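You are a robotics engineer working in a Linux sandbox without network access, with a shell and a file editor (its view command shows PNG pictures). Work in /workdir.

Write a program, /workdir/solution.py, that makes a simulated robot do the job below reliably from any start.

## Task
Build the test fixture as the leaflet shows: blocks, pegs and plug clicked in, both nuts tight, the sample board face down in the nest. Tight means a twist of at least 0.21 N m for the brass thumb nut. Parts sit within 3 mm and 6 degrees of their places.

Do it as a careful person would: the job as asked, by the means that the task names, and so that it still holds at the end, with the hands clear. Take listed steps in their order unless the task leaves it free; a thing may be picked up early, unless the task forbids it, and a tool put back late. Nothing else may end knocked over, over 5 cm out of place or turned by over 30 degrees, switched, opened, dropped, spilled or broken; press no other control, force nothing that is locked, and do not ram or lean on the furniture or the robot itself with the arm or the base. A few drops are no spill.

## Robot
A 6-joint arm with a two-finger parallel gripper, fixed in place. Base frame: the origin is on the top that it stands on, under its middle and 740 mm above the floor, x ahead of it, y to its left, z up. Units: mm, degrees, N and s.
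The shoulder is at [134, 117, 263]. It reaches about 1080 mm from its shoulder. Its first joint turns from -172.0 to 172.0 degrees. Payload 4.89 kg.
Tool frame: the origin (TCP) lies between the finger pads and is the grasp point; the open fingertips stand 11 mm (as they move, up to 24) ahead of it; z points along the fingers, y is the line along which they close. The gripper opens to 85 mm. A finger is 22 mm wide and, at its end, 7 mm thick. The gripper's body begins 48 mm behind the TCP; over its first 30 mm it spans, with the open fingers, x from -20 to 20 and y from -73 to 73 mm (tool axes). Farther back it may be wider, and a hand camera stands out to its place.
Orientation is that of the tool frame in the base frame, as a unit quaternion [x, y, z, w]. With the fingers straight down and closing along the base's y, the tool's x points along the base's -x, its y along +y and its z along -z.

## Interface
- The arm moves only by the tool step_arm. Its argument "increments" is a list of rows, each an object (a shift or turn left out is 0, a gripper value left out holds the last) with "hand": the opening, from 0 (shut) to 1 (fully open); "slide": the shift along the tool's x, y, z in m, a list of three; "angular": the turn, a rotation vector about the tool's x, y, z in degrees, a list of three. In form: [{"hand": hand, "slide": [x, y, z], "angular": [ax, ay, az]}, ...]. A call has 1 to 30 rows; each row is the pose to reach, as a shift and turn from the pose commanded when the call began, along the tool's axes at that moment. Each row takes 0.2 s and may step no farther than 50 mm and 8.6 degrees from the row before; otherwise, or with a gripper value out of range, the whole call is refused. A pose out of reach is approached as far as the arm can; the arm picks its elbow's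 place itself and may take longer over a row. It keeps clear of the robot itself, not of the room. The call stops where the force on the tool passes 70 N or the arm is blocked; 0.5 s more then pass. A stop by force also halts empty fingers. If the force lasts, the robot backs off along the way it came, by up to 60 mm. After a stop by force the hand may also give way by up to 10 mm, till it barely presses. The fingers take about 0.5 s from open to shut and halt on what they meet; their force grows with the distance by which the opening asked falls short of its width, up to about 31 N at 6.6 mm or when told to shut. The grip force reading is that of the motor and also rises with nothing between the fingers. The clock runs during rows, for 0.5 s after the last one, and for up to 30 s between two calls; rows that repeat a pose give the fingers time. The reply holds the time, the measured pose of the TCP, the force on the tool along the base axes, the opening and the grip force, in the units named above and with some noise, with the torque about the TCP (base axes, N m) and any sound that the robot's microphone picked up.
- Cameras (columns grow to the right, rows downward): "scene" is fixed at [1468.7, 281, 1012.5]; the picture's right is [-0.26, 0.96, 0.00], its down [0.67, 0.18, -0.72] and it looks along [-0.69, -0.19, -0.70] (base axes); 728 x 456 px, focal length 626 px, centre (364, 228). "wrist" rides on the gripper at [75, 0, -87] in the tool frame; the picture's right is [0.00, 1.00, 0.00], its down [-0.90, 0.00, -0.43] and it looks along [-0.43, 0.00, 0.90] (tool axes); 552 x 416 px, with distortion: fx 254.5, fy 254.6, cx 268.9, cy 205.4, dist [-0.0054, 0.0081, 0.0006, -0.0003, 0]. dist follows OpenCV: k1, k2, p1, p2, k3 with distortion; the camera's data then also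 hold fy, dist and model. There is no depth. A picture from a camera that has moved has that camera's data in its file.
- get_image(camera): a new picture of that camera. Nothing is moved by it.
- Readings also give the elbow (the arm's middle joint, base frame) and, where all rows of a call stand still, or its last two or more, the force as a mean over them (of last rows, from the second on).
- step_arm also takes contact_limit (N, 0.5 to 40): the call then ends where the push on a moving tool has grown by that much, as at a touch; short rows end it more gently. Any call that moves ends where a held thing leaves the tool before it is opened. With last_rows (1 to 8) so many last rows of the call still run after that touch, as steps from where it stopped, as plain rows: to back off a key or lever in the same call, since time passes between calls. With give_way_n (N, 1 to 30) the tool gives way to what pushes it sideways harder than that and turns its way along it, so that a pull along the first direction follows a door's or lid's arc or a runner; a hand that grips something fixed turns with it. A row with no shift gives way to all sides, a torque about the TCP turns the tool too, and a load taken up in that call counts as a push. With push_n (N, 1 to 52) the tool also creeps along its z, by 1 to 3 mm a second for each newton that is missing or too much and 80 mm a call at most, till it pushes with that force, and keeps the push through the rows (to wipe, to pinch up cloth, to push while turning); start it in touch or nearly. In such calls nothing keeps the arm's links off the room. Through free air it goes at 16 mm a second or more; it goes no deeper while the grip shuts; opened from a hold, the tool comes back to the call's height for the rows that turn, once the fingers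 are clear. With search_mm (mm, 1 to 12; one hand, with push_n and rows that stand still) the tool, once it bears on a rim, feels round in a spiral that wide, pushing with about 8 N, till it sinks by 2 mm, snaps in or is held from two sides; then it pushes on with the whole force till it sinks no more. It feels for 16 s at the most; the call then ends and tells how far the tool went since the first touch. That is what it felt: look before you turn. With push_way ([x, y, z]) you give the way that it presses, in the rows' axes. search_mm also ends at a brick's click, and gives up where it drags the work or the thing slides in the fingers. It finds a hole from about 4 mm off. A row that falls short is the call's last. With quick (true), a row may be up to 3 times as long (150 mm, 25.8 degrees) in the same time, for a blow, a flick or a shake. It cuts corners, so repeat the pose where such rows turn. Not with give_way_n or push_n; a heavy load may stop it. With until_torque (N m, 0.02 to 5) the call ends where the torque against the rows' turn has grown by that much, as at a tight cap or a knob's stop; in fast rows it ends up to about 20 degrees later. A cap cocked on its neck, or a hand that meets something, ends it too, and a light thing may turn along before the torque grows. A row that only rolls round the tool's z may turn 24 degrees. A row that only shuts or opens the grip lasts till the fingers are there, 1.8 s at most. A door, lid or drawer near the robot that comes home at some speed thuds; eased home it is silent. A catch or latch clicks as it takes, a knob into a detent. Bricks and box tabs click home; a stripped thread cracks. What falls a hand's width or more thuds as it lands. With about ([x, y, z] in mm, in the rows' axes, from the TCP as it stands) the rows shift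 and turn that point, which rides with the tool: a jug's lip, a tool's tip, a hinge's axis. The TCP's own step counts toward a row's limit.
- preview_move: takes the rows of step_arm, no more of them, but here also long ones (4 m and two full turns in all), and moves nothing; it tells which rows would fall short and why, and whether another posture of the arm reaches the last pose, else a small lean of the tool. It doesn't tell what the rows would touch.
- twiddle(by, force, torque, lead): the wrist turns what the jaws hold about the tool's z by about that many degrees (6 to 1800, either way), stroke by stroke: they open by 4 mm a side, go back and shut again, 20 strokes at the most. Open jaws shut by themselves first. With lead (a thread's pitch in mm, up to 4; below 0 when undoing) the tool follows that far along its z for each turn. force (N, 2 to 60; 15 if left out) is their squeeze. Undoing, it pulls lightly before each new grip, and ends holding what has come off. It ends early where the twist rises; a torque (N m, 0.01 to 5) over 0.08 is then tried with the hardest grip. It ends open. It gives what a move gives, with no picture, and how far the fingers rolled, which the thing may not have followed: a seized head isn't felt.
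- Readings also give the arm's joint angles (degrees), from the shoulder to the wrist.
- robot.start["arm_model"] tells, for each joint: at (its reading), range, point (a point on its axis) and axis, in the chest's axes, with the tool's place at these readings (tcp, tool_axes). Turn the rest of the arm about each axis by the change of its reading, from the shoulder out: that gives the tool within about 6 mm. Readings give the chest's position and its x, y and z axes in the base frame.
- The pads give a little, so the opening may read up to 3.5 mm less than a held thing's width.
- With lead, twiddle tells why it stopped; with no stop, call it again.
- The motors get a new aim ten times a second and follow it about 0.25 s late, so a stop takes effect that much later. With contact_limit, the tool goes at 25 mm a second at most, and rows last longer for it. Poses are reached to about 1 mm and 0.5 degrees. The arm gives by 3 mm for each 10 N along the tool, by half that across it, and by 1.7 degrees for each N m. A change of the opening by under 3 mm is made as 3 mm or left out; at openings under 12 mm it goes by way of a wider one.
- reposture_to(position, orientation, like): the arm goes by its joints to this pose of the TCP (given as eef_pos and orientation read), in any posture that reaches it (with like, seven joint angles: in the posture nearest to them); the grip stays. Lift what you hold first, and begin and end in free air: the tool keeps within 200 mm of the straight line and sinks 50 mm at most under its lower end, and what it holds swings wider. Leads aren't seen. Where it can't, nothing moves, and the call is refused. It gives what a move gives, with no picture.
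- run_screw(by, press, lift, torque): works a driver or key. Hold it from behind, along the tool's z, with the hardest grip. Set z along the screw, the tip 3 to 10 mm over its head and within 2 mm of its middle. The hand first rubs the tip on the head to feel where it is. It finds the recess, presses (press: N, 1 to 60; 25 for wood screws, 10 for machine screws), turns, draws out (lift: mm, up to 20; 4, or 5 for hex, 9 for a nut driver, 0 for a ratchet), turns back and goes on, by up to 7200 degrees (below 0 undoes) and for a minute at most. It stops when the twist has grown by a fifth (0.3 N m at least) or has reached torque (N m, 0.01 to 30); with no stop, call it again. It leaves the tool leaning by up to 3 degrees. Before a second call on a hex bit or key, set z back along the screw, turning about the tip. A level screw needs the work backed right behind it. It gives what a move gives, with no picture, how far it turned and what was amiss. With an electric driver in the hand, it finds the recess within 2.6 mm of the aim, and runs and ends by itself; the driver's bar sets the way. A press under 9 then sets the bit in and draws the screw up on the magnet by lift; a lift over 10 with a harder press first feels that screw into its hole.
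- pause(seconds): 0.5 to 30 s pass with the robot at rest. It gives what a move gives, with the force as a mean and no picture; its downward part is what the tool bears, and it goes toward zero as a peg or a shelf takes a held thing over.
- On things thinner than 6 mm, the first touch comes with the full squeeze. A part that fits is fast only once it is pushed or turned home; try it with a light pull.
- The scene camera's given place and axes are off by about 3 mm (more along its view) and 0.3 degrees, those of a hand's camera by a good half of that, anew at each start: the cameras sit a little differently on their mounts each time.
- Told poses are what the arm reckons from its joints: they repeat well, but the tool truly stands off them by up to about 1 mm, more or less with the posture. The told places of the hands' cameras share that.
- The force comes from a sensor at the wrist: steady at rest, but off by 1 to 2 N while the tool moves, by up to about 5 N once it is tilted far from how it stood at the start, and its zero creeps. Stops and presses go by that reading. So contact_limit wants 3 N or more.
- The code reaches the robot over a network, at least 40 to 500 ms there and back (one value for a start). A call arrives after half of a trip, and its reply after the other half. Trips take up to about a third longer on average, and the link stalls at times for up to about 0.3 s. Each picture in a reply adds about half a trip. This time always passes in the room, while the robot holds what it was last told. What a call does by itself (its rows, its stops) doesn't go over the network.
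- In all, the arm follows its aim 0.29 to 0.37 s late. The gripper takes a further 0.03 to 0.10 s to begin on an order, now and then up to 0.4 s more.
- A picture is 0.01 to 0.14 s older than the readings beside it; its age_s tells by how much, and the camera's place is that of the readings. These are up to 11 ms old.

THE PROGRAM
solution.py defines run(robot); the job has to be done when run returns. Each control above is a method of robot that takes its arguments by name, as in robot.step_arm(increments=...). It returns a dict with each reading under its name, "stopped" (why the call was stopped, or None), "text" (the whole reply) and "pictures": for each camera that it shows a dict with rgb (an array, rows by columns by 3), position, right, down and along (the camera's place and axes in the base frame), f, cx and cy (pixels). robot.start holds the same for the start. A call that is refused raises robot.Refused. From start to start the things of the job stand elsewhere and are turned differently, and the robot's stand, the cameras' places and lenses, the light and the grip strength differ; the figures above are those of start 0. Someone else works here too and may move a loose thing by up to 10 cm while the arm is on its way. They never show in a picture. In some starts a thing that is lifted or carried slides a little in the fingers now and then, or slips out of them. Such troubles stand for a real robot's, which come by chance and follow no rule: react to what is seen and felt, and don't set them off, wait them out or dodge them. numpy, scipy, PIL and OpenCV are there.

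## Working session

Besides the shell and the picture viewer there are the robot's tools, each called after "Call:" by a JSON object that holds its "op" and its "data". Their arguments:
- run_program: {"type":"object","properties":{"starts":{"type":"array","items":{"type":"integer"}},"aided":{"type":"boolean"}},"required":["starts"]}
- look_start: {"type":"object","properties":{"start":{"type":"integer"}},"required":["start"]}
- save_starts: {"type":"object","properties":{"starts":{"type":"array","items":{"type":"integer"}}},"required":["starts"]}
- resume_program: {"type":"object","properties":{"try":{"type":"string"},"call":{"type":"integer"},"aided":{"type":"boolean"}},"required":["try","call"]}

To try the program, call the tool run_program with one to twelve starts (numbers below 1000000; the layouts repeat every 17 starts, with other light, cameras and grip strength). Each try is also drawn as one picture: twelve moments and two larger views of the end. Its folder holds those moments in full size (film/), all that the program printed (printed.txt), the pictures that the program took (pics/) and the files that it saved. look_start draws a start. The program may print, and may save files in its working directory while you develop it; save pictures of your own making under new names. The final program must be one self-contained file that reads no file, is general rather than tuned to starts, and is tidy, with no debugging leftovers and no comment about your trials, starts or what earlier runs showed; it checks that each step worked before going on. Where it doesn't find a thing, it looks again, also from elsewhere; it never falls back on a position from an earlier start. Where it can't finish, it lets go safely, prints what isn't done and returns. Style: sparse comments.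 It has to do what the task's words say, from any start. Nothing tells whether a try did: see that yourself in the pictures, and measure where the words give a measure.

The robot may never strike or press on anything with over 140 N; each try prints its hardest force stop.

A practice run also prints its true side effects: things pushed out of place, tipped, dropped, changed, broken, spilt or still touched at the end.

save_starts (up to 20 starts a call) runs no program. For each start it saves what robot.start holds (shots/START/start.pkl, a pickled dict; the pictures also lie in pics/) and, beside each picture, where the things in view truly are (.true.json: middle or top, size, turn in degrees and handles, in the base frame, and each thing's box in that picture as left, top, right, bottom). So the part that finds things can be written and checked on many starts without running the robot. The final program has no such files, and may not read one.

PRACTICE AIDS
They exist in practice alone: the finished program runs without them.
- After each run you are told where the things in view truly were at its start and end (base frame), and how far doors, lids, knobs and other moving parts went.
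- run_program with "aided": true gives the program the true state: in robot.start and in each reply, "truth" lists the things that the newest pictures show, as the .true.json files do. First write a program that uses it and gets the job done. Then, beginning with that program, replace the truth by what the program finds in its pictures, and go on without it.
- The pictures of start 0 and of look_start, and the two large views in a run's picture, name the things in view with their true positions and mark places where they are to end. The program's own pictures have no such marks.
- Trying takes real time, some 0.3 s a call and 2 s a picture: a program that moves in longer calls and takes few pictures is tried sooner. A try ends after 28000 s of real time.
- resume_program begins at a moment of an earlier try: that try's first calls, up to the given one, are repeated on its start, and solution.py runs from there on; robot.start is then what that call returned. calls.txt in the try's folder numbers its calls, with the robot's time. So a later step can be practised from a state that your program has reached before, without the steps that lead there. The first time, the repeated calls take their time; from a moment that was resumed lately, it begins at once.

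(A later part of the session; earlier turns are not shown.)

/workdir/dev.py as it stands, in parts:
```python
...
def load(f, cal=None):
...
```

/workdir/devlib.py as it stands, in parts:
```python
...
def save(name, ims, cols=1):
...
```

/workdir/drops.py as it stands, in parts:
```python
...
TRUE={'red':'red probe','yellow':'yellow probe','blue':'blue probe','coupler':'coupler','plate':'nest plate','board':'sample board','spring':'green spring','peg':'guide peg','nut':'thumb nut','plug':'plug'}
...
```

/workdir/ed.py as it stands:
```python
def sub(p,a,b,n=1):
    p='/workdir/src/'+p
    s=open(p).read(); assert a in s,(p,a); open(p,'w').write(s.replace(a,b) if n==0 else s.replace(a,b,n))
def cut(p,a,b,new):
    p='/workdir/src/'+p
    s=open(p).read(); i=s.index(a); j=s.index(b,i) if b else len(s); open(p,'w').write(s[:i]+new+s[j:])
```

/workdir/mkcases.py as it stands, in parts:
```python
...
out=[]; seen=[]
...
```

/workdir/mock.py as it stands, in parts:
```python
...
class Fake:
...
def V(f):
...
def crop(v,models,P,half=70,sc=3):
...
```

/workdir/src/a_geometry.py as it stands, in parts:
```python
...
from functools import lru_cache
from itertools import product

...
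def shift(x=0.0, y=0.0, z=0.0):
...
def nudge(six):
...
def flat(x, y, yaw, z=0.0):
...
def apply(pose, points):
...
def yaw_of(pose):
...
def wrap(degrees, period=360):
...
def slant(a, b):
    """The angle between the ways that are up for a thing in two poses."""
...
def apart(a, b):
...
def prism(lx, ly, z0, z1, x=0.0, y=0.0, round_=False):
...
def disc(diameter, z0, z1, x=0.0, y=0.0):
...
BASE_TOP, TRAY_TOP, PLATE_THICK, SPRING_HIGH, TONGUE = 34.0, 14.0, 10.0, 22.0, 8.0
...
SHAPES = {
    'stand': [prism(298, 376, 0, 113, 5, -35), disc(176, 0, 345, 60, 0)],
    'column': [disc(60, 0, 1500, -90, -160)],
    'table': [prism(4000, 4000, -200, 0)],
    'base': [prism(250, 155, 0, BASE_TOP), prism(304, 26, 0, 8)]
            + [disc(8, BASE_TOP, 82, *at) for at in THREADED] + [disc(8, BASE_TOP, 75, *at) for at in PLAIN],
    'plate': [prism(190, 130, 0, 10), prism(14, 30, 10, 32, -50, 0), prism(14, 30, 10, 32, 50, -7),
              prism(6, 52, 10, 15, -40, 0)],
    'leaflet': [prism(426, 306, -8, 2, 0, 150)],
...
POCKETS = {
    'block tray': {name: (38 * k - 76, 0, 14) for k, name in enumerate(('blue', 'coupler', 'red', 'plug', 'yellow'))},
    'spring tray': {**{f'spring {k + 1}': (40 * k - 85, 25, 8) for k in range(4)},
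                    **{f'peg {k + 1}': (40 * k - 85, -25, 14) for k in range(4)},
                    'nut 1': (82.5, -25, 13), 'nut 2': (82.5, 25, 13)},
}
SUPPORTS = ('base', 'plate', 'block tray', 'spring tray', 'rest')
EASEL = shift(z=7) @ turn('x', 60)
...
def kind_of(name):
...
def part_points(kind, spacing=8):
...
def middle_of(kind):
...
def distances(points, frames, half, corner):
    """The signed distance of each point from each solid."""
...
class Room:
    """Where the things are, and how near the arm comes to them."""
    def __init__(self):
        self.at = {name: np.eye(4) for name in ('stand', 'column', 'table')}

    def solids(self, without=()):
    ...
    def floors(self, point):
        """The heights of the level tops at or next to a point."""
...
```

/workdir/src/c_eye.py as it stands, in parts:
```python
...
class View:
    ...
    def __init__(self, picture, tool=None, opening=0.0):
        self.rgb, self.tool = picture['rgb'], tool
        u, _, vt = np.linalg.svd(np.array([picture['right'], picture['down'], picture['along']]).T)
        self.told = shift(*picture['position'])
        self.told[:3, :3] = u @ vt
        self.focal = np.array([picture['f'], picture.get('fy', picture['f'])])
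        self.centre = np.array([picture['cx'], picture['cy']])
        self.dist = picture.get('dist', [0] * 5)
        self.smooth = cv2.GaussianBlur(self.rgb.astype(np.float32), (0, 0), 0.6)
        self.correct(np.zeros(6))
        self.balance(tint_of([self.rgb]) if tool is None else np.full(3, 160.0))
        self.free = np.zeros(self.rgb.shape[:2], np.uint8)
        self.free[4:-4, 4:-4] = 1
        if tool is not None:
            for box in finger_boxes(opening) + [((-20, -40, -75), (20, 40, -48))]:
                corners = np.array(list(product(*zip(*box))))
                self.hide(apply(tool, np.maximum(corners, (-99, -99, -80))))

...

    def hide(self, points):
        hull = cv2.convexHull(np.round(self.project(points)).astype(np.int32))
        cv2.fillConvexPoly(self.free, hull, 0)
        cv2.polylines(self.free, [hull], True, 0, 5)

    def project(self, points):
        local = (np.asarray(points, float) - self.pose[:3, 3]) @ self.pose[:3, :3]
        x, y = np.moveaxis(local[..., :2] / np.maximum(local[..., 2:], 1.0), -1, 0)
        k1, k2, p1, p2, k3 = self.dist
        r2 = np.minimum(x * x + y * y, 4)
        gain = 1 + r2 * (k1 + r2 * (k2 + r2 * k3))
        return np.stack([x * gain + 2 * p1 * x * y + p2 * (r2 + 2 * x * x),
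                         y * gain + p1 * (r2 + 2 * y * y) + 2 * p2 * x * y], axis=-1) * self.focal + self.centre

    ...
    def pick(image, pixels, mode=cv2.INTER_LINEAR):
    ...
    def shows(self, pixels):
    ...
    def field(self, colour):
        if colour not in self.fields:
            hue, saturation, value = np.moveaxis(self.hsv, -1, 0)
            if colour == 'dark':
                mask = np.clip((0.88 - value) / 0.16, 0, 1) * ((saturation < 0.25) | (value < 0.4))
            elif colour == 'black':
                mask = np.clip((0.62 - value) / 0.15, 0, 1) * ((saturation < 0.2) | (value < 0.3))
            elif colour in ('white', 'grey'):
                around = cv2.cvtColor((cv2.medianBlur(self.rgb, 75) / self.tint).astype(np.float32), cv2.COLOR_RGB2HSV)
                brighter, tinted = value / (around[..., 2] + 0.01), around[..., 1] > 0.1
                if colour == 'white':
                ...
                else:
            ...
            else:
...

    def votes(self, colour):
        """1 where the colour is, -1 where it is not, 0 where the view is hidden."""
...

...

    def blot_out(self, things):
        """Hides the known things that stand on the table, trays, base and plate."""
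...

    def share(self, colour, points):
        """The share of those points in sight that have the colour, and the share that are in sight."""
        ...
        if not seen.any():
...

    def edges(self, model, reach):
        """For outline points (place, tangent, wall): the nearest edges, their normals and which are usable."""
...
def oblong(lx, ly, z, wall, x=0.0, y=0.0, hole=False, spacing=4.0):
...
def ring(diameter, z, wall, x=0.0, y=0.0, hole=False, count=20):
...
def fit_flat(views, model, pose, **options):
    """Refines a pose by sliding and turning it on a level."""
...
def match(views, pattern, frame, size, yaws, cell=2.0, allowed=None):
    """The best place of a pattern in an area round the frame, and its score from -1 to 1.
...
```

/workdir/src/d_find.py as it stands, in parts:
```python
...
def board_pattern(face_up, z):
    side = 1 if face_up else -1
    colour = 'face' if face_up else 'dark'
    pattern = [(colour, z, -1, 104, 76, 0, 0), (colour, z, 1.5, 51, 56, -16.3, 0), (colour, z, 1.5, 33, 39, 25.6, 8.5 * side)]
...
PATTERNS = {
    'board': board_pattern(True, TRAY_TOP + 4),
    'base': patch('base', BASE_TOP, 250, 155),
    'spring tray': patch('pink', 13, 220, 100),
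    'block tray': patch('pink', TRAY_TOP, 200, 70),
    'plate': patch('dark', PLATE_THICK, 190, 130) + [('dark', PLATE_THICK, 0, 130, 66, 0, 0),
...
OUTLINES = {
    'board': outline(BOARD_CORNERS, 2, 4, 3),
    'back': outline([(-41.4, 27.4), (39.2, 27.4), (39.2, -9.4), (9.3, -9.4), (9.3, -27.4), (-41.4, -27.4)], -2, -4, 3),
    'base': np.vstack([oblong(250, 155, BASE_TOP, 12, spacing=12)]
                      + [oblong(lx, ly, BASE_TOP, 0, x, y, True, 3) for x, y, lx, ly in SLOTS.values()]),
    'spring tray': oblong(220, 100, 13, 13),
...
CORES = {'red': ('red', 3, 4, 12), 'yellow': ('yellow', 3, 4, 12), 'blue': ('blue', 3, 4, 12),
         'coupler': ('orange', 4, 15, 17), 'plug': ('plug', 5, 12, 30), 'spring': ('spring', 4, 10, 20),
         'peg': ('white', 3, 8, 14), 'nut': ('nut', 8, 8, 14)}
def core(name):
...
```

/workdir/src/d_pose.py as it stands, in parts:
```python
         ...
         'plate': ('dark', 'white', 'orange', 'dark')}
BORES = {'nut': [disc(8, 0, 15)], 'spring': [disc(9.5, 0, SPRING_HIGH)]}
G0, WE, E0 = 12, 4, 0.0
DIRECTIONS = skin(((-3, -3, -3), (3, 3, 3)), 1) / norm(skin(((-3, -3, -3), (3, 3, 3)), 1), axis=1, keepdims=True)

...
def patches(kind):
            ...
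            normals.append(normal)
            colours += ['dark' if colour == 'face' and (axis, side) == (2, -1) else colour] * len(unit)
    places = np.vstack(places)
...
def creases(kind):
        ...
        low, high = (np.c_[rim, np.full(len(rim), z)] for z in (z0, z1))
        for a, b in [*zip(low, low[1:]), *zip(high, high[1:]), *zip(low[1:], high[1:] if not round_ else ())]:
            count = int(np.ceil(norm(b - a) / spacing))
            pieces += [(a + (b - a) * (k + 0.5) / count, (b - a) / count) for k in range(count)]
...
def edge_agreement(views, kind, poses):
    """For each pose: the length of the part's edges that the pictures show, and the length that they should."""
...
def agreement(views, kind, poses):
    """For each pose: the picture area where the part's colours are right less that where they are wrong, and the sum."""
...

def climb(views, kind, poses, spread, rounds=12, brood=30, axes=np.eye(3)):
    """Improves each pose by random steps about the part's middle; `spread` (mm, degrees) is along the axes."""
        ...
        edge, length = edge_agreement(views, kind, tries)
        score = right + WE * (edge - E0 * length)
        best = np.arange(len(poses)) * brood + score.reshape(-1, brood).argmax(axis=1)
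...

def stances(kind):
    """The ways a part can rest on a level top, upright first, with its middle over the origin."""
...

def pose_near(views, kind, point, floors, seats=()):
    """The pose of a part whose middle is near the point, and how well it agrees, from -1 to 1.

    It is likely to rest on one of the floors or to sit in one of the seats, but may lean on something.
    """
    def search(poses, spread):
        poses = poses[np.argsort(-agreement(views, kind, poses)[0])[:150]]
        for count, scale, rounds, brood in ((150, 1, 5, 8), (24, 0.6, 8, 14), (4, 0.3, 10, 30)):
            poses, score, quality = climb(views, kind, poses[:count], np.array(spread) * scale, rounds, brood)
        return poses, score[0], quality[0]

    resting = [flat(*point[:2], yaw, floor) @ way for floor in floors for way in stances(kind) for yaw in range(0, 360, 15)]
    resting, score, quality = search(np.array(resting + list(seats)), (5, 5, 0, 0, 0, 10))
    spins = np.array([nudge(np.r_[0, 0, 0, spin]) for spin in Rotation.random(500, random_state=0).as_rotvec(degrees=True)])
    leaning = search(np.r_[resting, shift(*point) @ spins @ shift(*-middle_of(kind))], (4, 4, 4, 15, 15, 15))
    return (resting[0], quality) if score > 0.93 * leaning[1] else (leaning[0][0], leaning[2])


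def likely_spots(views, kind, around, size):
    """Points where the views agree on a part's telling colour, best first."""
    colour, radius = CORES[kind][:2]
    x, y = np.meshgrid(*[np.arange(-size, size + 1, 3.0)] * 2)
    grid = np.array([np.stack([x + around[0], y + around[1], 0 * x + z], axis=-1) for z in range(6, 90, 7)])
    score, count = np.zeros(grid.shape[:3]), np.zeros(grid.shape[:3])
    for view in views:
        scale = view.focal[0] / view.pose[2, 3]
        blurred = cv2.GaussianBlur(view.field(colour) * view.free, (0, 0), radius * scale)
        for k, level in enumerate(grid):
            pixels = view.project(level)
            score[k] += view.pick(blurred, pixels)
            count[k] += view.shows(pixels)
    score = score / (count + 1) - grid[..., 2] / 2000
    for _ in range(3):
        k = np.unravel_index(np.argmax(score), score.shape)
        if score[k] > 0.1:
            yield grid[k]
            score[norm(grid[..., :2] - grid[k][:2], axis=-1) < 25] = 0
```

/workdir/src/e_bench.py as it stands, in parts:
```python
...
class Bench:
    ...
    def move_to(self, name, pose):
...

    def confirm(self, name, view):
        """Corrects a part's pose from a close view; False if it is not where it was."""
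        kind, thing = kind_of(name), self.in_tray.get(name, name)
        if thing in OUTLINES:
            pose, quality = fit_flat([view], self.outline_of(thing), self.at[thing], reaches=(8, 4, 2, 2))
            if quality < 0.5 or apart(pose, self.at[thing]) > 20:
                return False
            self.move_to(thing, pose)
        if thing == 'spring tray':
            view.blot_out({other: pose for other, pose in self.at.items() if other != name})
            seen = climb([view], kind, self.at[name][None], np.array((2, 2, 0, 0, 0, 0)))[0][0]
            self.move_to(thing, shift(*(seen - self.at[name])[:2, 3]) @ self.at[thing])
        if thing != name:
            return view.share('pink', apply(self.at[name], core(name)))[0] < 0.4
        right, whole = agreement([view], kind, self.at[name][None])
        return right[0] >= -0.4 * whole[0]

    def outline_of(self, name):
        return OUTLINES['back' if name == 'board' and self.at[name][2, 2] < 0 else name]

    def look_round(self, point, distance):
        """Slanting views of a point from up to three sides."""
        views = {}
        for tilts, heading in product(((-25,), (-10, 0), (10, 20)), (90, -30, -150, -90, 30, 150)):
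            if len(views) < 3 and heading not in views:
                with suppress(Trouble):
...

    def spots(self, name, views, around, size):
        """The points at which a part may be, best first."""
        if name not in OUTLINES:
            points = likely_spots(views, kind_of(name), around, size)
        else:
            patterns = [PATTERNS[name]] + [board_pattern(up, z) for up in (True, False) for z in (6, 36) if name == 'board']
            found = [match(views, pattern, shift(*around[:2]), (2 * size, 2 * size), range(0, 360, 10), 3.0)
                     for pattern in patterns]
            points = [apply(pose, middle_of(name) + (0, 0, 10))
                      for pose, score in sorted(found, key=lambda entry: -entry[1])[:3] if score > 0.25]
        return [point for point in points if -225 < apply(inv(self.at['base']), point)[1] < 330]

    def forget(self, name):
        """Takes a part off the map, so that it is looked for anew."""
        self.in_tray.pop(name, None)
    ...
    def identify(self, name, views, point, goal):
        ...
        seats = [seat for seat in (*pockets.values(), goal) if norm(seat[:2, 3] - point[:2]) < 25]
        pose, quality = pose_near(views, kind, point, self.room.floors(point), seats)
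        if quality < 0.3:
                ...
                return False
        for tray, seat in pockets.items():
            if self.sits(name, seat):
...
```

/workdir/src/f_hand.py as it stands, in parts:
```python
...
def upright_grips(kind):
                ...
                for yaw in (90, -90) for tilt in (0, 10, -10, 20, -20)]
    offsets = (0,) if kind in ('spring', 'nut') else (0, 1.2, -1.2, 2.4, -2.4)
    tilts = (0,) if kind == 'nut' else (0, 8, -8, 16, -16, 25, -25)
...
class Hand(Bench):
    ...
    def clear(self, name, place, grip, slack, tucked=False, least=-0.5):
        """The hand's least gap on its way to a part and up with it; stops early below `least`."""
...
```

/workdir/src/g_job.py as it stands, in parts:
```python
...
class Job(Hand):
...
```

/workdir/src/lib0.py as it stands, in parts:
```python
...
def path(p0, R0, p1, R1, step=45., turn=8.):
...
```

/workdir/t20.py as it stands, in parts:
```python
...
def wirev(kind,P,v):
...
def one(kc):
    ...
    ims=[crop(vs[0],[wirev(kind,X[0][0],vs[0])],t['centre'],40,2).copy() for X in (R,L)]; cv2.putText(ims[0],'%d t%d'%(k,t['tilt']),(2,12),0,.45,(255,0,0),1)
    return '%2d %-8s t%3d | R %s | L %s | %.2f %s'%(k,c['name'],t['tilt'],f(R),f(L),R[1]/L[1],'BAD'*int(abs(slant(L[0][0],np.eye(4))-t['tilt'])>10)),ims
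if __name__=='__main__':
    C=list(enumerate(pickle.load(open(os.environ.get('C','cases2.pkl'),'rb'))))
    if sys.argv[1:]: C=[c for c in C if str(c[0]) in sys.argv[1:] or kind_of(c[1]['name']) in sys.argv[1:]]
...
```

View /workdir/v/a.png

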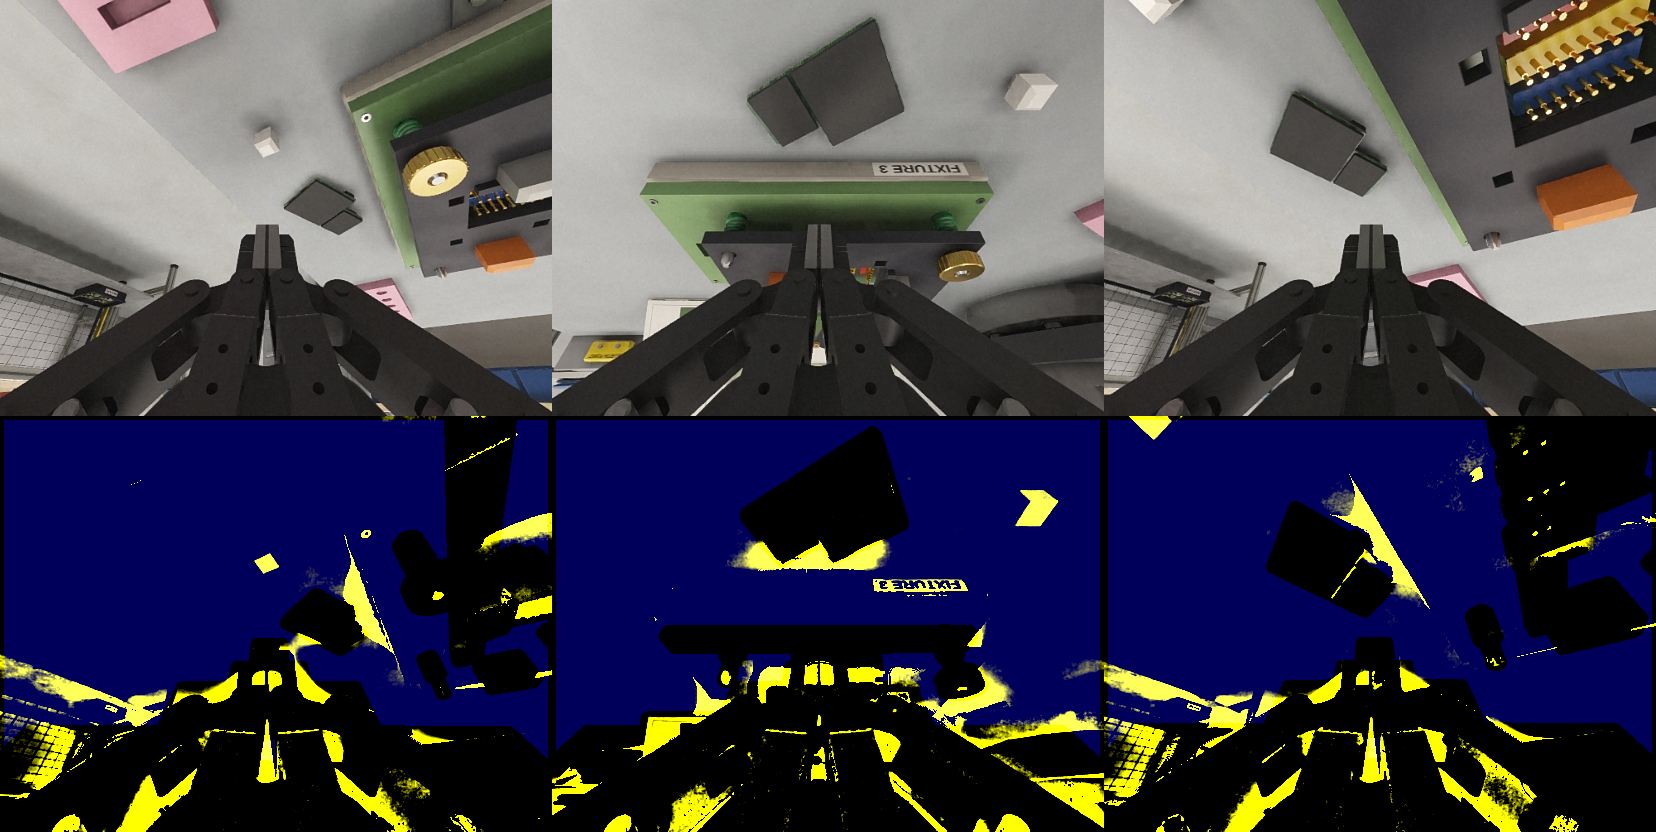

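```bash
cd /workdir && export OMP_NUM_THREADS=1 OPENBLAS_NUM_THREADS=1; cat > t19.py <<'E'
from mock import *
for d in sorted(glob.glob('runs/02[67]_*')):
    fs=sorted(glob.glob(d+'/*.pkl')); out={'back':[],'plate':[]}
    for f in fs[8::5]+fs[-3:]:
        if 'leaflet' in f: continue
        v=V(f); at=v.r['at']; n=v.smooth/v.tint
        for key,name,pts in (('back','board',[(x,y,-2) for x in (-30,-20,-10,0) for y in (-15,0,15)]),('plate','plate',[(x,y,10) for x in (-60,-10,10,60) for y in (-55,55)])):
            if name not in at or (key=='back' and at[name][2,2]>0): continue
            T=[t for t in v.truth if ('sample board' if key=='back' else 'nest') in t['name']]
            if not T or norm(T[0]['centre'][:2]-at[name][:2,3])>6: continue
            px=v.project(apply(at[name],pts)); ok=v.shows(px)
            if ok.sum()>3: out[key].append(np.median(v.pick(n.astype(np.float32),px[ok][None])[0],0))
    s=d[5:]
    for k,L in out.items():
        if L:
            L=np.array(L); b=L[:,2]/L[:,1]; r=L[:,0]/L[:,1]
            s+=' | %s n%d v %s b %s r %s'%(k,len(L),np.percentile(L[:,1],[0,50,100]).round(2),np.percentile(b,[0,50,100]).round(2),np.percentile(r,[0,50,100]).round(2))
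    print(s)
E
python t19.py
```

```text
026_start0 | back n8 v [0.43 0.5  0.57] b [0.97 0.97 0.99] r [1.03 1.04 1.05] | plate n11 v [0.44 0.55 0.65] b [1.01 1.02 1.03] r [1.02 1.03 1.04]
026_start1 | back n4 v [0.5  0.54 0.56] b [0.98 0.99 1.  ] r [1.02 1.02 1.03] | plate n1 v [0.49 0.49 0.49] b [1.04 1.04 1.04] r [1.02 1.02 1.02]
026_start3 | back n8 v [0.4  0.48 0.64] b [1.02 1.03 1.03] r [0.98 0.98 0.99] | plate n5 v [0.46 0.46 0.54] b [1.06 1.07 1.09] r [0.98 0.99 1.  ]
026_start5 | back n18 v [0.43 0.49 0.56] b [0.98 0.99 1.01] r [1.01 1.01 1.02] | plate n15 v [0.45 0.57 0.64] b [1.01 1.04 1.06] r [1.   1.01 1.02]
027_start2 | back n4 v [0.43 0.47 0.51] b [0.95 0.96 0.96] r [1.03 1.03 1.03] | plate n19 v [0.32 0.47 0.62] b [1.   1.01 1.03] r [1.01 1.02 1.04]
027_start4 | back n12 v [0.37 0.44 0.48] b [0.97 0.98 0.99] r [1.03 1.04 1.05] | plate n20 v [0.36 0.46 0.62] b [0.99 1.03 1.07] r [1.01 1.03 1.05]
027_start6 | back n6 v [0.38 0.44 0.46] b [0.97 0.98 0.98] r [1.02 1.03 1.04] | plate n15 v [0.37 0.46 0.57] b [1.01 1.03 1.04] r [1.02 1.02 1.03]
027_start7 | back n7 v [0.37 0.48 0.54] b [0.99 0.99 0.99] r [1.01 1.02 1.02] | plate n6 v [0.39 0.47 0.56] b [1.03 1.04 1.04] r [1.   1.02 1.02]
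027_start8 | back n6 v [0.38 0.45 0.49] b [0.98 0.98 0.99] r [1.02 1.02 1.03] | plate n5 v [0.43 0.44 0.46] b [1.04 1.04 1.06] r [1.01 1.01 1.02]
027_start9 | back n5 v [0.37 0.46 0.48] b [0.97 0.97 0.97] r [1.02 1.03 1.03] | plate n5 v [0.45 0.47 0.51] b [1.02 1.02 1.04] r [1.02 1.02 1.03]
```

```bash
cd /workdir && export OMP_NUM_THREADS=1 OPENBLAS_NUM_THREADS=1; cat > t19.py <<'E'
from mock import *
ims=[]
for s in (2,4,6):
    fs=sorted(glob.glob(f'runs/027_start{s}/*.pkl')); k=fs.index(sorted(glob.glob(f'runs/027_start{s}/*_lower_.pkl'))[-1] if s!=4 else 'runs/027_start4/096_lower_.pkl')
    k=[i for i,f in enumerate(fs) if '_lower_.' in f][-1]
    for f in fs[k:k+4]:
        v=V(f); at=v.r['at']; n=cv2.GaussianBlur(v.smooth/v.tint,(0,0),1.5).astype(np.float32); b=n[...,2]/(n[...,:2].mean(2)+.01)
        px=v.project(apply(at['plate'],oblong(170,116,10,0)[:,:3])); ok=v.shows(px); ref=np.median(v.pick(b,px[ok][None]))
        m=np.clip((ref-0.015-b)/0.02,0,1)*v.field('dark')
        im=np.dstack([m*255,v.rgb[...,1],v.rgb[...,1]]).astype(np.uint8)
        ims.append(crop(type('X',(),dict(rgb=im,project=v.project,free=v.free))(),[],apply(at['plate'],(0,0,15)),170,1).copy())
save('v/a.png',ims,4)
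E
python t19.py
```

```text
(no output)
```

View /workdir/v/a.png

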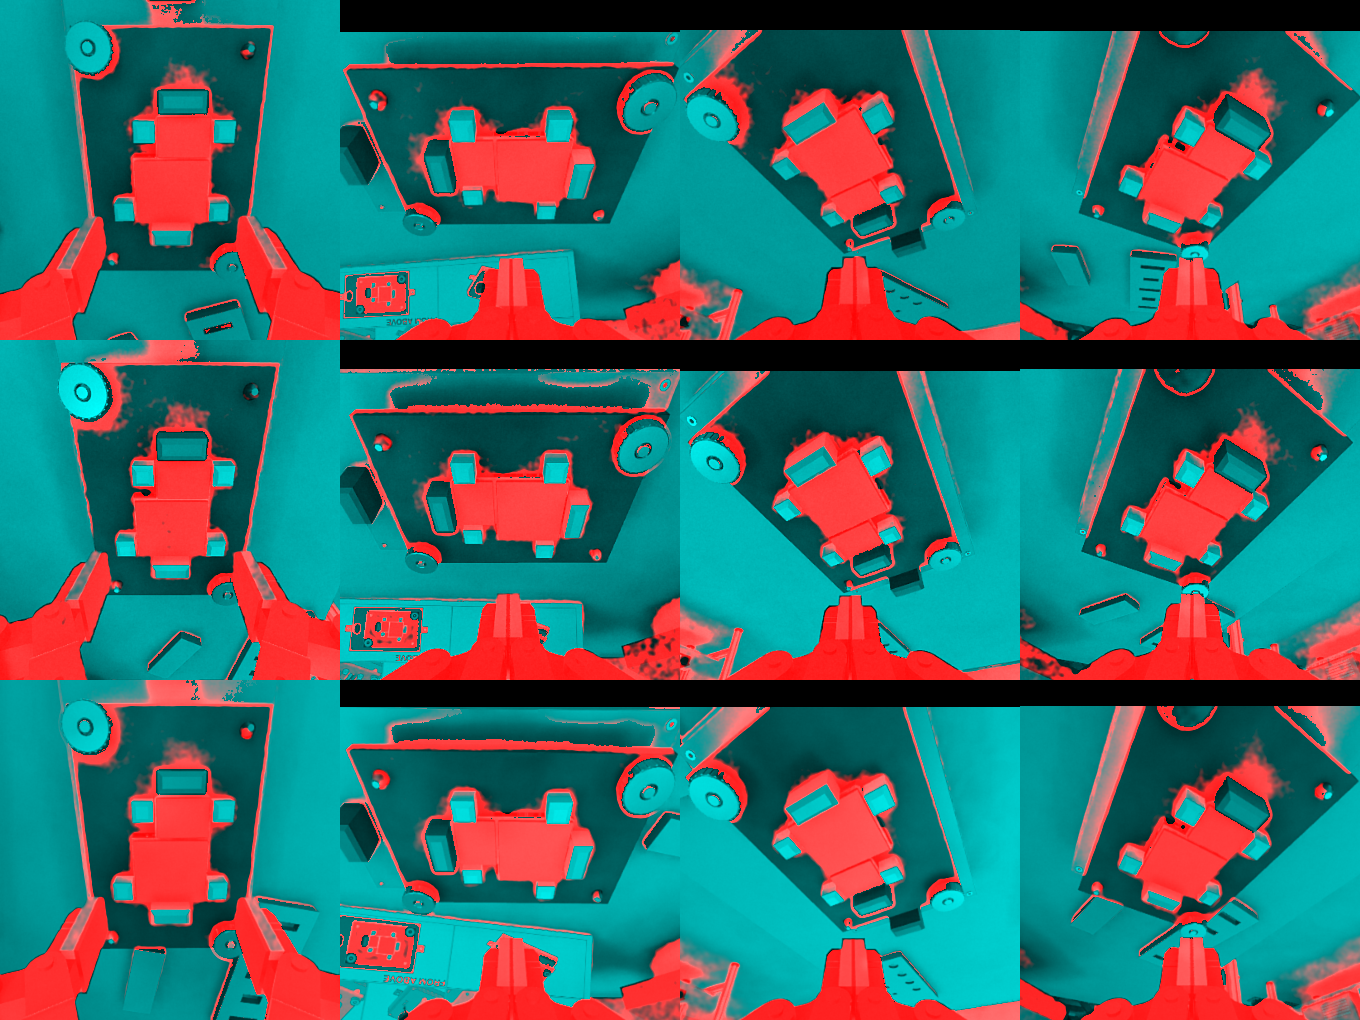

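```bash
cd /workdir && python - <<'E'
from ed import *
# ---- View
sub('c_eye.py', '''        self.free = np.zeros(self.rgb.shape[:2], np.uint8)
        self.free[4:-4, 4:-4] = 1
''', '''        self.free, self.tops = np.zeros((2, *self.rgb.shape[:2]), np.uint8)
        self.free[4:-4, 4:-4], self.plate = 1, None
''')
cut('c_eye.py', '    def hide(self, points):', '    def project(self', '''    def paint(self, mask, points, value):
        """Sets a mask where the points show, with a margin of 0 round it."""
        points = points[apply(inv(self.pose), points)[:, 2] > 5]
        if len(points):
            hull = cv2.convexHull(np.round(self.project(points)).astype(np.int32))
            cv2.fillConvexPoly(mask, hull, value)
            cv2.polylines(mask, [hull], True, 0, 5)

''')
sub('c_eye.py', "self.hide(apply(tool, np.maximum(corners, (-99, -99, -80))))", "self.paint(self.free, apply(tool, np.maximum(corners, (-99, -99, -80))), 0)")
cut('c_eye.py', "            elif colour in ('white', 'grey'):", "            else:\n                h0", '''            elif colour == 'back':
                mask = self.field('dark') * self.unlike_plate()
            elif colour in ('white', 'grey'):
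                pale = (saturation < 0.1) & (value > 0.55)
                table = (pale * self.free * (1 - self.tops)).astype(np.float32)
                brighter = value * cv2.blur(table, (91, 91)) / (cv2.blur(value * table, (91, 91)) + 0.01)
                if colour == 'white':
                    mask = pale * np.where(self.tops, value > 0.75, np.clip((brighter - 1.05) / 0.1, 0, 1))
                else:
                    mask = pale * np.where(self.tops, 1, 0.5 + np.clip(np.abs(brighter - 1) / 0.2, 0, 0.5))
''')
sub('c_eye.py', '''    def votes(self, colour):''', '''    def unlike_plate(self):
        """The board's back is as dark as the plate, but less blue."""
        pixels = self.project(apply(self.plate, oblong(170, 116, PLATE_THICK, 0)[:, :3])) if self.plate is not None else None
        if pixels is None or self.shows(pixels).sum() < 25:
            return 1
        dark = cv2.GaussianBlur(self.smooth / self.tint * self.field('dark')[..., None], (0, 0), 1.5).astype(np.float32)
        blue = dark[..., 2] / (dark[..., :2].mean(axis=2) + 0.001)
        return np.clip((np.median(self.pick(blue, pixels[self.shows(pixels)][None])) - 0.017 - blue) / 0.02, 0, 1)

    def votes(self, colour):''')
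cut('c_eye.py', '    def blot_out(self, things):', '    def share(self', '''    def expect(self, things):
        """Notes where trays, base and plate show, and hides the known things that stand on them or on the table."""
        for name, pose in things.items():
            kind = kind_of(name)
            for k, (x, y, z0, z1, lx, ly, round_) in enumerate(SHAPES[kind]):
                rim = (ring(lx, 0, 0, x, y) if round_ else oblong(lx, ly, 0, 0, x, y))[:, :3]
                if kind in SUPPORTS and k == 0:
                    self.paint(self.tops, apply(pose, rim + (0, 0, z1)), 1)
                elif kind not in FIXED:
                    self.paint(self.free, apply(pose, np.vstack([rim + (0, 0, z0), rim + (0, 0, z1)])), 0)
        self.plate, self.fields = things.get('plate'), {}

''')
sub('c_eye.py', '+ G0)', '+ 12)')
sub('a_geometry.py', "SUPPORTS = (", "FIXED = ('stand', 'column', 'table')\nSUPPORTS = (")
sub('a_geometry.py', "for name in ('stand', 'column', 'table')}", "for name in FIXED}")
sub('a_geometry.py', "prism(6, 52, 10, 15, -40, 0)", "prism(8, 56, 10, 15, -40, 0)")
sub('f_hand.py', "(0, 1.2, -1.2, 2.4, -2.4)", "(0, 1.5, -1.5, 3, -3, 4.5, -4.5)")
sub('e_bench.py', 'blot_out', 'expect', 0)
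E
grep -n "hide(" src/[a-z]_*.py; sed -n '/^def patches/,/^@lru_cache/p' src/d_pose.py | head -5
```

```text
def patches(kind):
    """Small patches of a part's surface: places, normals times area, colours, and the directions they show from."""
    spacing = {'plate': 9, 'board': 4.5}.get(kind, 2.8)
    places, normals, colours = [], [], []
    for (x, y, z0, z1, lx, ly, round_), colour in zip(SHAPES[kind], LOOKS[kind]):
```

```bash
cd /workdir && python - <<'E'
from ed import *
cut('c_eye.py', '    def paint(self, mask', '    def project(self', '''    def paint(self, mask, points, value, margin):
        points = points[apply(inv(self.pose), points)[:, 2] > 5]
        if len(points):
            hull = cv2.convexHull(np.round(self.project(points)).astype(np.int32))
            cv2.fillConvexPoly(mask, hull, value)
            cv2.polylines(mask, [hull], True, value, 2 * margin + 1)

''')
sub('c_eye.py', "(-99, -99, -80))), 0)", "(-99, -99, -80))), 0, 2)")
cut('c_eye.py', '    def expect(self, things):', '    def share(self', '''    def expect(self, things):
        """Notes where the tops of trays, base and plate show, and hides the other known things."""
        prisms = [(pose, name in SUPPORTS and k == 0, solid) for name, pose in things.items() if name not in FIXED
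                  for k, solid in enumerate(SHAPES[kind_of(name)])]
        labels = np.zeros_like(self.free)
        for pose, top, (x, y, z0, z1, lx, ly, round_) in sorted(prisms, key=lambda row: row[0][2, 3] + row[2][3]):
            rim = (ring(lx, 0, 0, x, y) if round_ else oblong(lx, ly, 0, 0, x, y))[:, :3]
            points = apply(pose, np.vstack([rim + (0, 0, z) for z in (z0, z1)[top:]]))
            self.paint(labels, points, *((1, 0) if top else (2, 2)))
        self.free[labels == 2] = 0
        self.tops, self.plate, self.fields = cv2.erode(np.minimum(labels, 1), np.ones((5, 5))), things.get('plate'), {}

''')
sub('a_geometry.py', "[prism(250, 155, 0, BASE_TOP), prism(304, 26, 0, 8)]", "[prism(250, 155, 0, BASE_TOP), prism(28, 26, 0, 8, -138), prism(28, 26, 0, 8, 138)]")
cut('d_pose.py', "BORES = ", "DIRECTIONS = ", "BORES = {'nut': [disc(8, 0, 15)], 'spring': [disc(9.5, 0, SPRING_HIGH)]}\nEDGE_WEIGHT = 4\n")
sub('d_pose.py', "['dark' if colour == 'face'", "['back' if colour == 'face'")
sub('d_pose.py', "WE * (edge - E0 * length)", "EDGE_WEIGHT * edge")
sub('d_pose.py', '''        for a, b in [*zip(low, low[1:]), *zip(high, high[1:]), *zip(low[1:], high[1:] if not round_ else ())]:
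''', '''        edges = [*zip(high, high[1:]), *zip(low, low[1:]), *zip(low[1:], () if round_ else high[1:])]
        for a, b in edges if z1 - z0 > 3 else edges[:len(rim) - 1]:
''')
cut('d_pose.py', 'def climb(', 'def stances', '''def climb(views, kind, poses, spread, rounds=12, brood=30):
    """Improves each pose by random steps about the part's middle, of about `spread` (mm, degrees) at first.

    Returns the poses, best first, their scores, and how well their colours and their edges agree.
    """
    random, middle = np.random.default_rng(0), middle_of(kind)
    for scale in np.geomspace(1, 0.06, rounds):
        steps = random.normal(size=(len(poses), brood, 6)) * spread * scale
        steps[:, 0] = 0
        steps[:, 1::3, :3] *= 0.2
        steps[:, 2::3, 3:] *= 0.2
        slides, spins = steps.reshape(-1, 2, 3).transpose(1, 0, 2)
        tries = np.repeat(poses, brood, axis=0)
        centres = tries[:, :3, :3] @ middle + tries[:, :3, 3] + slides
        tries[:, :3, :3] = Rotation.from_rotvec(spins, degrees=True).as_matrix() @ tries[:, :3, :3]
        tries[:, :3, 3] = centres - tries[:, :3, :3] @ middle
        (colour, area), (edge, length) = agreement(views, kind, tries), edge_agreement(views, kind, tries)
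        score = colour + EDGE_WEIGHT * edge
        best = np.arange(len(poses)) * brood + score.reshape(-1, brood).argmax(axis=1)
        poses = tries[best]
    best = best[np.argsort(-score[best])]
    return tries[best], score[best], np.c_[colour / np.maximum(area, 30), edge / np.maximum(length, 30)][best]


''')
cut('d_pose.py', 'def pose_near(', None, '''def pose_near(views, kind, point, floors, seats=()):
    """The pose of a part whose middle is near the point, and how well its colours and its edges agree.

    It is likely to rest on one of the floors or to sit in one of the seats, but may lean on something.
    """
    def search(poses, spread):
        poses = poses[np.argsort(-agreement(views, kind, poses)[0])]
        for count, scale, rounds, brood in ((150, 1, 5, 8), (24, 0.6, 8, 14), (4, 0.3, 10, 30)):
            poses, score, quality = climb(views, kind, poses[:count], np.array(spread) * scale, rounds, brood)
        return poses, score[0], quality[0]

    resting = [flat(*point[:2], yaw, floor) @ way for floor in floors for way in stances(kind) for yaw in range(0, 360, 15)]
    resting = search(np.array(resting + list(seats)), (5, 5, 0, 0, 0, 10))[0]
    _, score, quality = climb(views, kind, resting[:1], np.array((1, 1, 1, 0, 0, 1)))
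    spins = np.array([nudge(np.r_[0, 0, 0, spin]) for spin in Rotation.random(500, random_state=0).as_rotvec(degrees=True)])
    leaning = search(np.r_[resting, shift(*point) @ spins @ shift(*-middle_of(kind))], (4, 4, 4, 15, 15, 15))
    return (resting[0], quality[0]) if score[0] > 0.93 * leaning[1] else (leaning[0][0], leaning[2])


def likely_spots(views, kind, around, size, solids):
    """Points just clear of the solids where the views agree on a part's telling colour, best first."""
    colour, radius = CORES[kind][:2]
    x, y = np.meshgrid(*[np.arange(-size, size + 1, 3.0)] * 2)
    grid = np.array([np.stack([x + around[0], y + around[1], 0 * x + z], axis=-1) for z in range(6, 90, 7)])
    score, count = np.zeros(grid.shape[:3]), np.zeros(grid.shape[:3])
    for view in views:
        scale = view.focal[0] / view.pose[2, 3]
        blurred = cv2.GaussianBlur(view.field(colour) * view.free, (0, 0), radius * scale)
        for k, level in enumerate(grid):
            pixels = view.project(level)
            score[k] += view.pick(blurred, pixels)
            count[k] += view.shows(pixels)
    score = (score / (count + 1) * (1 - 0.3 * np.hypot(x, y) / size) - grid[..., 2] / 2000).ravel()
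    order = np.argsort(-score)[:min(20000, (score > 0.08).sum())]
    points = grid.reshape(-1, 3)[order]
    points = points[np.abs(distances(points, *solids).min(axis=0) - 15) < 13]
    while len(points):
        yield points[0]
        points = points[norm(points[:, :2] - points[0, :2], axis=1) > 25]
''')
sub('d_find.py', "colour = 'face' if face_up else 'dark'", "colour = 'face' if face_up else 'back'")
E
cat > t22.py <<'E'
from mock import *
import multiprocessing as mp
from t20 import wirev
def one(kc):
    k,c=kc; kind=kind_of(c['name']); t=c['true']; vs=[V(f) for f in c['files']]; t0=time.time()
    at={n:p for n,p in vs[0].r['at'].items() if n!=c['name']}
    for v in vs: v.expect(at)
    rm=Room(); rm.at=at; around=np.array(t['centre'])+np.random.default_rng(k).normal(size=3)*15; out=[]; ims=[]
    for n,point in zip(range(int(os.environ.get('N',1))),likely_spots(vs,kind,around,130,rm.solids())):
        seats=[at[tr]@shift(*POCKETS[tr][c['name']]) for tr in POCKETS if c['name'] in POCKETS[tr]]; seats=[s for s in seats if norm(s[:2,3]-point[:2])<25]
        P,q=pose_near(vs,kind,point,rm.floors(point),seats); e=norm(apply(P,middle_of(kind))-t['centre'])
        d=distances(apply(P,part_points(kind,4)),*rm.solids()).min()
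        out.append('spot %3.0f e%5.1f t%3.0f q%.2f/%.2f d%.0f %s'%(norm(point-t['centre']),e,slant(P,np.eye(4)),*q,d,'BAD'*int(n==0 and (e>3 or abs(slant(P,np.eye(4))-t['tilt'])>7))))
        ims.append(crop(vs[0],[wirev(kind,P,vs[0])],apply(P,middle_of(kind)),40,2).copy()); cv2.putText(ims[-1],'%d t%d'%(k,t['tilt']),(2,12),0,.45,(255,0,0),1)
    return '%2d %-8s t%3d | '%(k,c['name'],t['tilt'])+' | '.join(out),ims
if __name__=='__main__':
    C=[c for c in enumerate(pickle.load(open(os.environ.get('C','cases2.pkl'),'rb'))) if c[1]['name'] not in ('board','plate') and c[1]['true']['centre'][2]>-50]
    if sys.argv[1:]: C=[c for c in C if str(c[0]) in sys.argv[1:] or kind_of(c[1]['name']) in sys.argv[1:]]
    R=mp.Pool(2).map(one,C,1); print('\n'.join(r[0] for r in R)); save('v/a.png',[i for r in R for i in r[1]],12)
E
sed -i "s/'runs\/026_\*'//" mkcases.py; python mkcases.py 'runs/026_*' 'runs/027_*'; export OMP_NUM_THREADS=1 OPENBLAS_NUM_THREADS=1; time N=3 python t22.py peg plug nut
```

```text
51
 1 peg 2    t  0 | spot   8 e  0.9 t  0 q0.74/0.31 d0  | spot  77 e 72.4 t177 q-0.70/0.11 d-11  | spot  74 e 76.8 t179 q-0.71/0.06 d-16 
28 nut 1    t  0 | spot   6 e  1.3 t  0 q0.60/0.59 d-0  | spot  36 e  1.3 t  0 q0.60/0.59 d0  | spot  32 e  4.6 t178 q0.60/0.37 d4 
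29 nut 1    t  0 | spot   2 e  1.0 t  0 q0.98/0.59 d0  | spot  31 e  1.0 t  0 q0.97/0.59 d0  | spot  25 e  1.0 t  0 q0.98/0.59 d0 
30 nut 2    t  0 | spot   6 e  1.0 t  0 q0.54/0.59 d0  | spot  31 e  1.0 t  0 q0.54/0.59 d0  | spot  34 e  4.7 t179 q0.54/0.37 d5 
31 nut 2    t  0 | spot   2 e  1.0 t  0 q0.98/0.61 d0  | spot  31 e  1.0 t  0 q0.98/0.61 d0  | spot  25 e  1.0 t  0 q0.98/0.61 d0 
32 peg 4    t  0 | spot   9 e  1.7 t  0 q0.56/0.28 d-6  | spot 165 e174.9 t124 q-0.48/0.07 d12 
36 nut 2    t180 | spot   3 e  1.3 t180 q0.97/0.44 d0  | spot  35 e  1.2 t180 q0.97/0.44 d0  | spot 189 e197.1 t 33 q0.05/0.36 d12 
37 nut 2    t180 | spot   2 e  0.7 t180 q0.97/0.47 d0  | spot  31 e  0.7 t180 q0.97/0.47 d0  | spot  31 e  0.7 t180 q0.98/0.47 d0 
38 nut 2    t180 | spot   2 e  1.0 t180 q0.97/0.45 d0  | spot 160 e164.2 t 40 q0.42/0.40 d-7  | spot  31 e  1.0 t180 q0.97/0.45 d0 
39 nut 2    t 90 | spot   3 e  0.4 t 90 q0.97/0.33 d0  | spot 148 e146.4 t 42 q-0.09/0.48 d20  | spot 162 e163.5 t 41 q0.33/0.42 d-7 
40 nut 2    t  0 | spot   2 e  0.6 t  0 q0.98/0.59 d0  | spot 112 e118.1 t 53 q0.07/0.42 d-13  | spot 113 e121.8 t 47 q0.11/0.33 d-10 
41 peg 2    t 90 | spot   8 e  0.8 t 90 q0.89/0.27 d0  | spot  97 e114.1 t  9 q-1.12/0.28 d-2  | spot  84 e104.4 t160 q-1.02/0.44 d-2 
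42 peg 2    t  0 | spot   8 e  0.6 t  0 q0.78/0.32 d0  | spot 170 e180.3 t 35 q0.37/0.16 d-0  | spot 142 e142.5 t 84 q0.40/0.11 d10 
43 peg 3    t 90 | spot   7 e  1.0 t 90 q0.87/0.26 d0  | spot 114 e106.6 t180 q-0.28/0.10 d0  | spot 129 e136.9 t 66 q-0.48/0.16 d6 
44 peg 3    t 90 | spot   7 e  0.9 t 90 q0.79/0.26 d0  | spot 164 e158.5 t 73 q0.57/0.12 d2  | spot 143 e141.4 t112 q0.66/0.11 d16 
45 peg 3    t  0 | spot   8 e  0.7 t  0 q0.76/0.32 d0  | spot 179 e175.0 t102 q0.26/0.15 d19 
48 peg 2    t  0 | spot   8 e  0.7 t  0 q0.88/0.33 d0  | spot  78 e 95.8 t177 q-1.48/0.17 d-5  | spot 166 e169.0 t 30 q-0.48/0.15 d18 
49 peg 2    t  0 | spot   8 e  1.1 t  0 q0.71/0.28 d0  | spot  59 e 39.7 t  5 q-0.36/0.10 d5  | spot  66 e 39.9 t179 q-0.47/0.07 d2 
real	2m54.233s
user	5m27.209s
sys	0m9.265s
```

```bash
cd /workdir && python - <<'E'
from ed import *
cut('e_bench.py', '    def confirm(self', '    def outline_of', '''    def confirm(self, name, view):
        """Corrects a part's pose from a close view; False if it is not where it was."""
        thing = self.in_tray.get(name, name)
        if thing in OUTLINES:
            pose, quality = fit_flat([view], self.outline_of(thing), self.at[thing], reaches=(8, 4, 2, 2))
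            if quality > 0.5 and apart(pose, self.at[thing]) < 20:
                self.move_to(thing, pose)
            elif thing != name:
                return False
        pose, (colour, edge) = self.refine(name, view)
        if thing == 'spring tray':
            self.move_to(thing, shift(*(pose - self.at[name])[:2, 3]) @ self.at[thing])
        if thing != name:
            return view.share('pink', apply(self.at[name], core(name)))[0] < 0.4
        if apart(pose, self.at[name]) > 2.5:
            self.at[name] = pose
        return colour > 0.5 or colour > 0 and edge > 0.15

    def refine(self, name, view):
        """A part's pose as one view shows it, and how well its colours and its edges agree."""
        view.expect({other: pose for other, pose in self.at.items() if other != name})
        poses, _, quality = climb([view], kind_of(name), self.at[name][None], np.array((2, 2, 0, 0, 0, 2)))
        return poses[0], quality[0]

''')
cut('e_bench.py', '    def spots(self', '    def forget(', '''    def spots(self, name, views, around, size):
        """The points at which a part may be, best first."""
        if name not in OUTLINES:
            points = likely_spots(views, kind_of(name), around, size, self.room.solids())
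        else:
            patterns = [PATTERNS[name]] + [board_pattern(up, z) for up in (True, False) for z in (6, 36, 76) if name == 'board']
            found = [match(views, pattern, shift(*around[:2]), (2 * size, 2 * size), range(0, 360, 10), 3.0)
                     for pattern in patterns]
            heights = [pattern[0][1] for pattern in patterns]
            points = [apply(pose, (*middle_of(name)[:2], z)) for (pose, score), z
                      in sorted(zip(found, heights), key=lambda entry: -entry[0][1]) if score > 0.25]
        return list(islice((point for point in points if -225 < apply(inv(self.at['base']), point)[1] < 330), 4))

''')
cut('e_bench.py', '''        pose, quality = pose_near(''', '''        for tray, seat in pockets''', '''        pose, (colour, edge) = pose_near(views, kind, point, self.room.floors(point), seats)
        gap = distances(apply(pose, part_points(kind, 4)), *self.room.solids()).min()
        if colour < 0.2 or edge < LEAST_EDGE.get(kind, 0.19) or not -10 < gap < 6:
            return False
        self.at[name] = pose
        if name in OUTLINES:
            pose, quality = fit_flat(views, self.outline_of(name), pose)
            self.at[name] = pose if quality > 0.5 else self.at[name]
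''')
sub('a_geometry.py', 'from itertools import product', 'from itertools import islice, product')
sub('d_pose.py', 'EDGE_WEIGHT = 4\n', "EDGE_WEIGHT, LEAST_EDGE = 4, {'board': 0.12}\n")
E
cat > t23.py <<'E'
from mock import *
from drops import TRUE
import multiprocessing as mp, collections
def one(f):
    fs=sorted(glob.glob(os.path.dirname(f)+'/*.pkl')); k=fs.index(f); out=[]
    g=fs[k-1] if '_lower_' in f else fs[min(k+1,len(fs)-1)]
    name=pickle.load(open(g,'rb'))['held']
    if not name: return
    v=V(f); j=Job(Fake(v.r['tool'])); j.at.clear(); j.at.update(v.r['at']); j.in_tray=v.r['in_tray']
    if name not in j.at: return
    kind=kind_of(name); T=[t for t in v.truth if TRUE[kind] in t['name']]
    if not T: return
    P0=j.at[name]; t=min(T,key=lambda t:norm(t['centre']-apply(P0,middle_of(kind)))); e=lambda X:norm((apply(X,middle_of(kind))-t['centre'])[:2])
    P,q=j.refine(name,V(f)); tray=name in j.in_tray
    ok=j.confirm(name,v)
    return (kind,'lower' if '_lower_' in f else 'tray' if tray else 'loose','%s'%f[5:22]),e(P0),e(P),e(j.at[name]),*q,ok,abs(wrap(yaw_of(P)-yaw_of(P0)))
if __name__=='__main__':
    R=[r for r in mp.Pool(2).map(one,sorted(glob.glob('runs/02[567]_*/*_fetch_.pkl')+glob.glob('runs/02[67]_*/*_lower_.pkl'))) if r]; D=collections.defaultdict(list)
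    for r in R: D[r[0][:2]].append(r)
    for k,L in sorted(D.items()):
        A=np.array([r[1:] for r in L],float)
        print('%-8s %-6s'%k,'%3d'%len(L),'err prior %.1f/%.1f climb %.1f/%.1f final %.1f/%.1f'%tuple(x for i in range(3) for x in (np.median(A[:,i]),A[:,i].max())),'col %.2f edge %.2f/%.2f yaw %.0f'%(A[:,3].min(),A[:,4].min(),np.median(A[:,4]),A[:,6].max()),[r[0][2] for r in L if not r[6]])
E
export OMP_NUM_THREADS=1 OPENBLAS_NUM_THREADS=1; time python t23.py
```

```text
blue     tray    11 err prior 0.7/1.9 climb 0.8/1.6 final 0.7/1.7 col 0.24 edge 0.37/0.43 yaw 0 []
board    loose   20 err prior 1.0/5.4 climb 0.8/2.1 final 0.8/2.2 col 0.63 edge 0.25/0.37 yaw 1 []
board    lower    6 err prior 0.9/1.6 climb 2.3/2.9 final 0.9/2.9 col 0.97 edge 0.22/0.25 yaw 3 []
coupler  tray    11 err prior 0.9/1.3 climb 0.7/1.4 final 1.1/1.9 col 0.30 edge 0.41/0.44 yaw 1 []
nut      loose    9 err prior 0.8/1.5 climb 1.0/6.0 final 0.8/6.0 col 0.32 edge 0.41/0.52 yaw 4 []
nut      tray    16 err prior 1.1/4.7 climb 0.7/1.2 final 0.7/1.2 col -0.57 edge 0.49/0.54 yaw 5 []
peg      loose    6 err prior 0.8/1.3 climb 0.7/1.3 final 0.8/1.3 col 0.85 edge 0.18/0.31 yaw 2 []
peg      tray    34 err prior 0.7/2.2 climb 0.7/1.6 final 0.7/1.5 col 0.62 edge 0.36/0.39 yaw 1 []
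plate    loose   10 err prior 1.0/2.0 climb 0.8/1.6 final 0.6/1.4 col 0.79 edge 0.44/0.46 yaw 0 []
plate    lower    9 err prior 0.9/1.9 climb 0.4/1.3 final 0.5/1.4 col 0.95 edge 0.39/0.43 yaw 0 []
red      loose    4 err prior 1.6/2.5 climb 1.0/2.3 final 1.6/2.5 col 0.64 edge 0.16/0.41 yaw 0 []
red      tray    11 err prior 1.1/1.6 climb 0.6/1.2 final 1.0/1.4 col 0.75 edge 0.37/0.42 yaw 0 []
spring   loose   12 err prior 0.8/1.7 climb 1.2/1.7 final 0.8/1.7 col 0.27 edge 0.19/0.48 yaw 6 []
spring   lower   34 err prior 0.6/1.4 climb 1.0/2.4 final 0.6/1.4 col 0.01 edge 0.30/0.40 yaw 7 []
spring   tray    36 err prior 0.7/1.9 climb 0.8/1.5 final 0.8/1.5 col 0.46 edge 0.45/0.48 yaw 6 []
yellow   loose   11 err prior 0.8/1.2 climb 1.8/2.9 final 0.9/2.9 col 0.42 edge 0.12/0.19 yaw 1 []
yellow   tray    11 err prior 0.8/1.5 climb 0.7/1.1 final 0.7/1.1 col 0.54 edge 0.45/0.48 yaw 0 []
real	0m49.510s
user	1m22.752s
sys	0m4.742s
```

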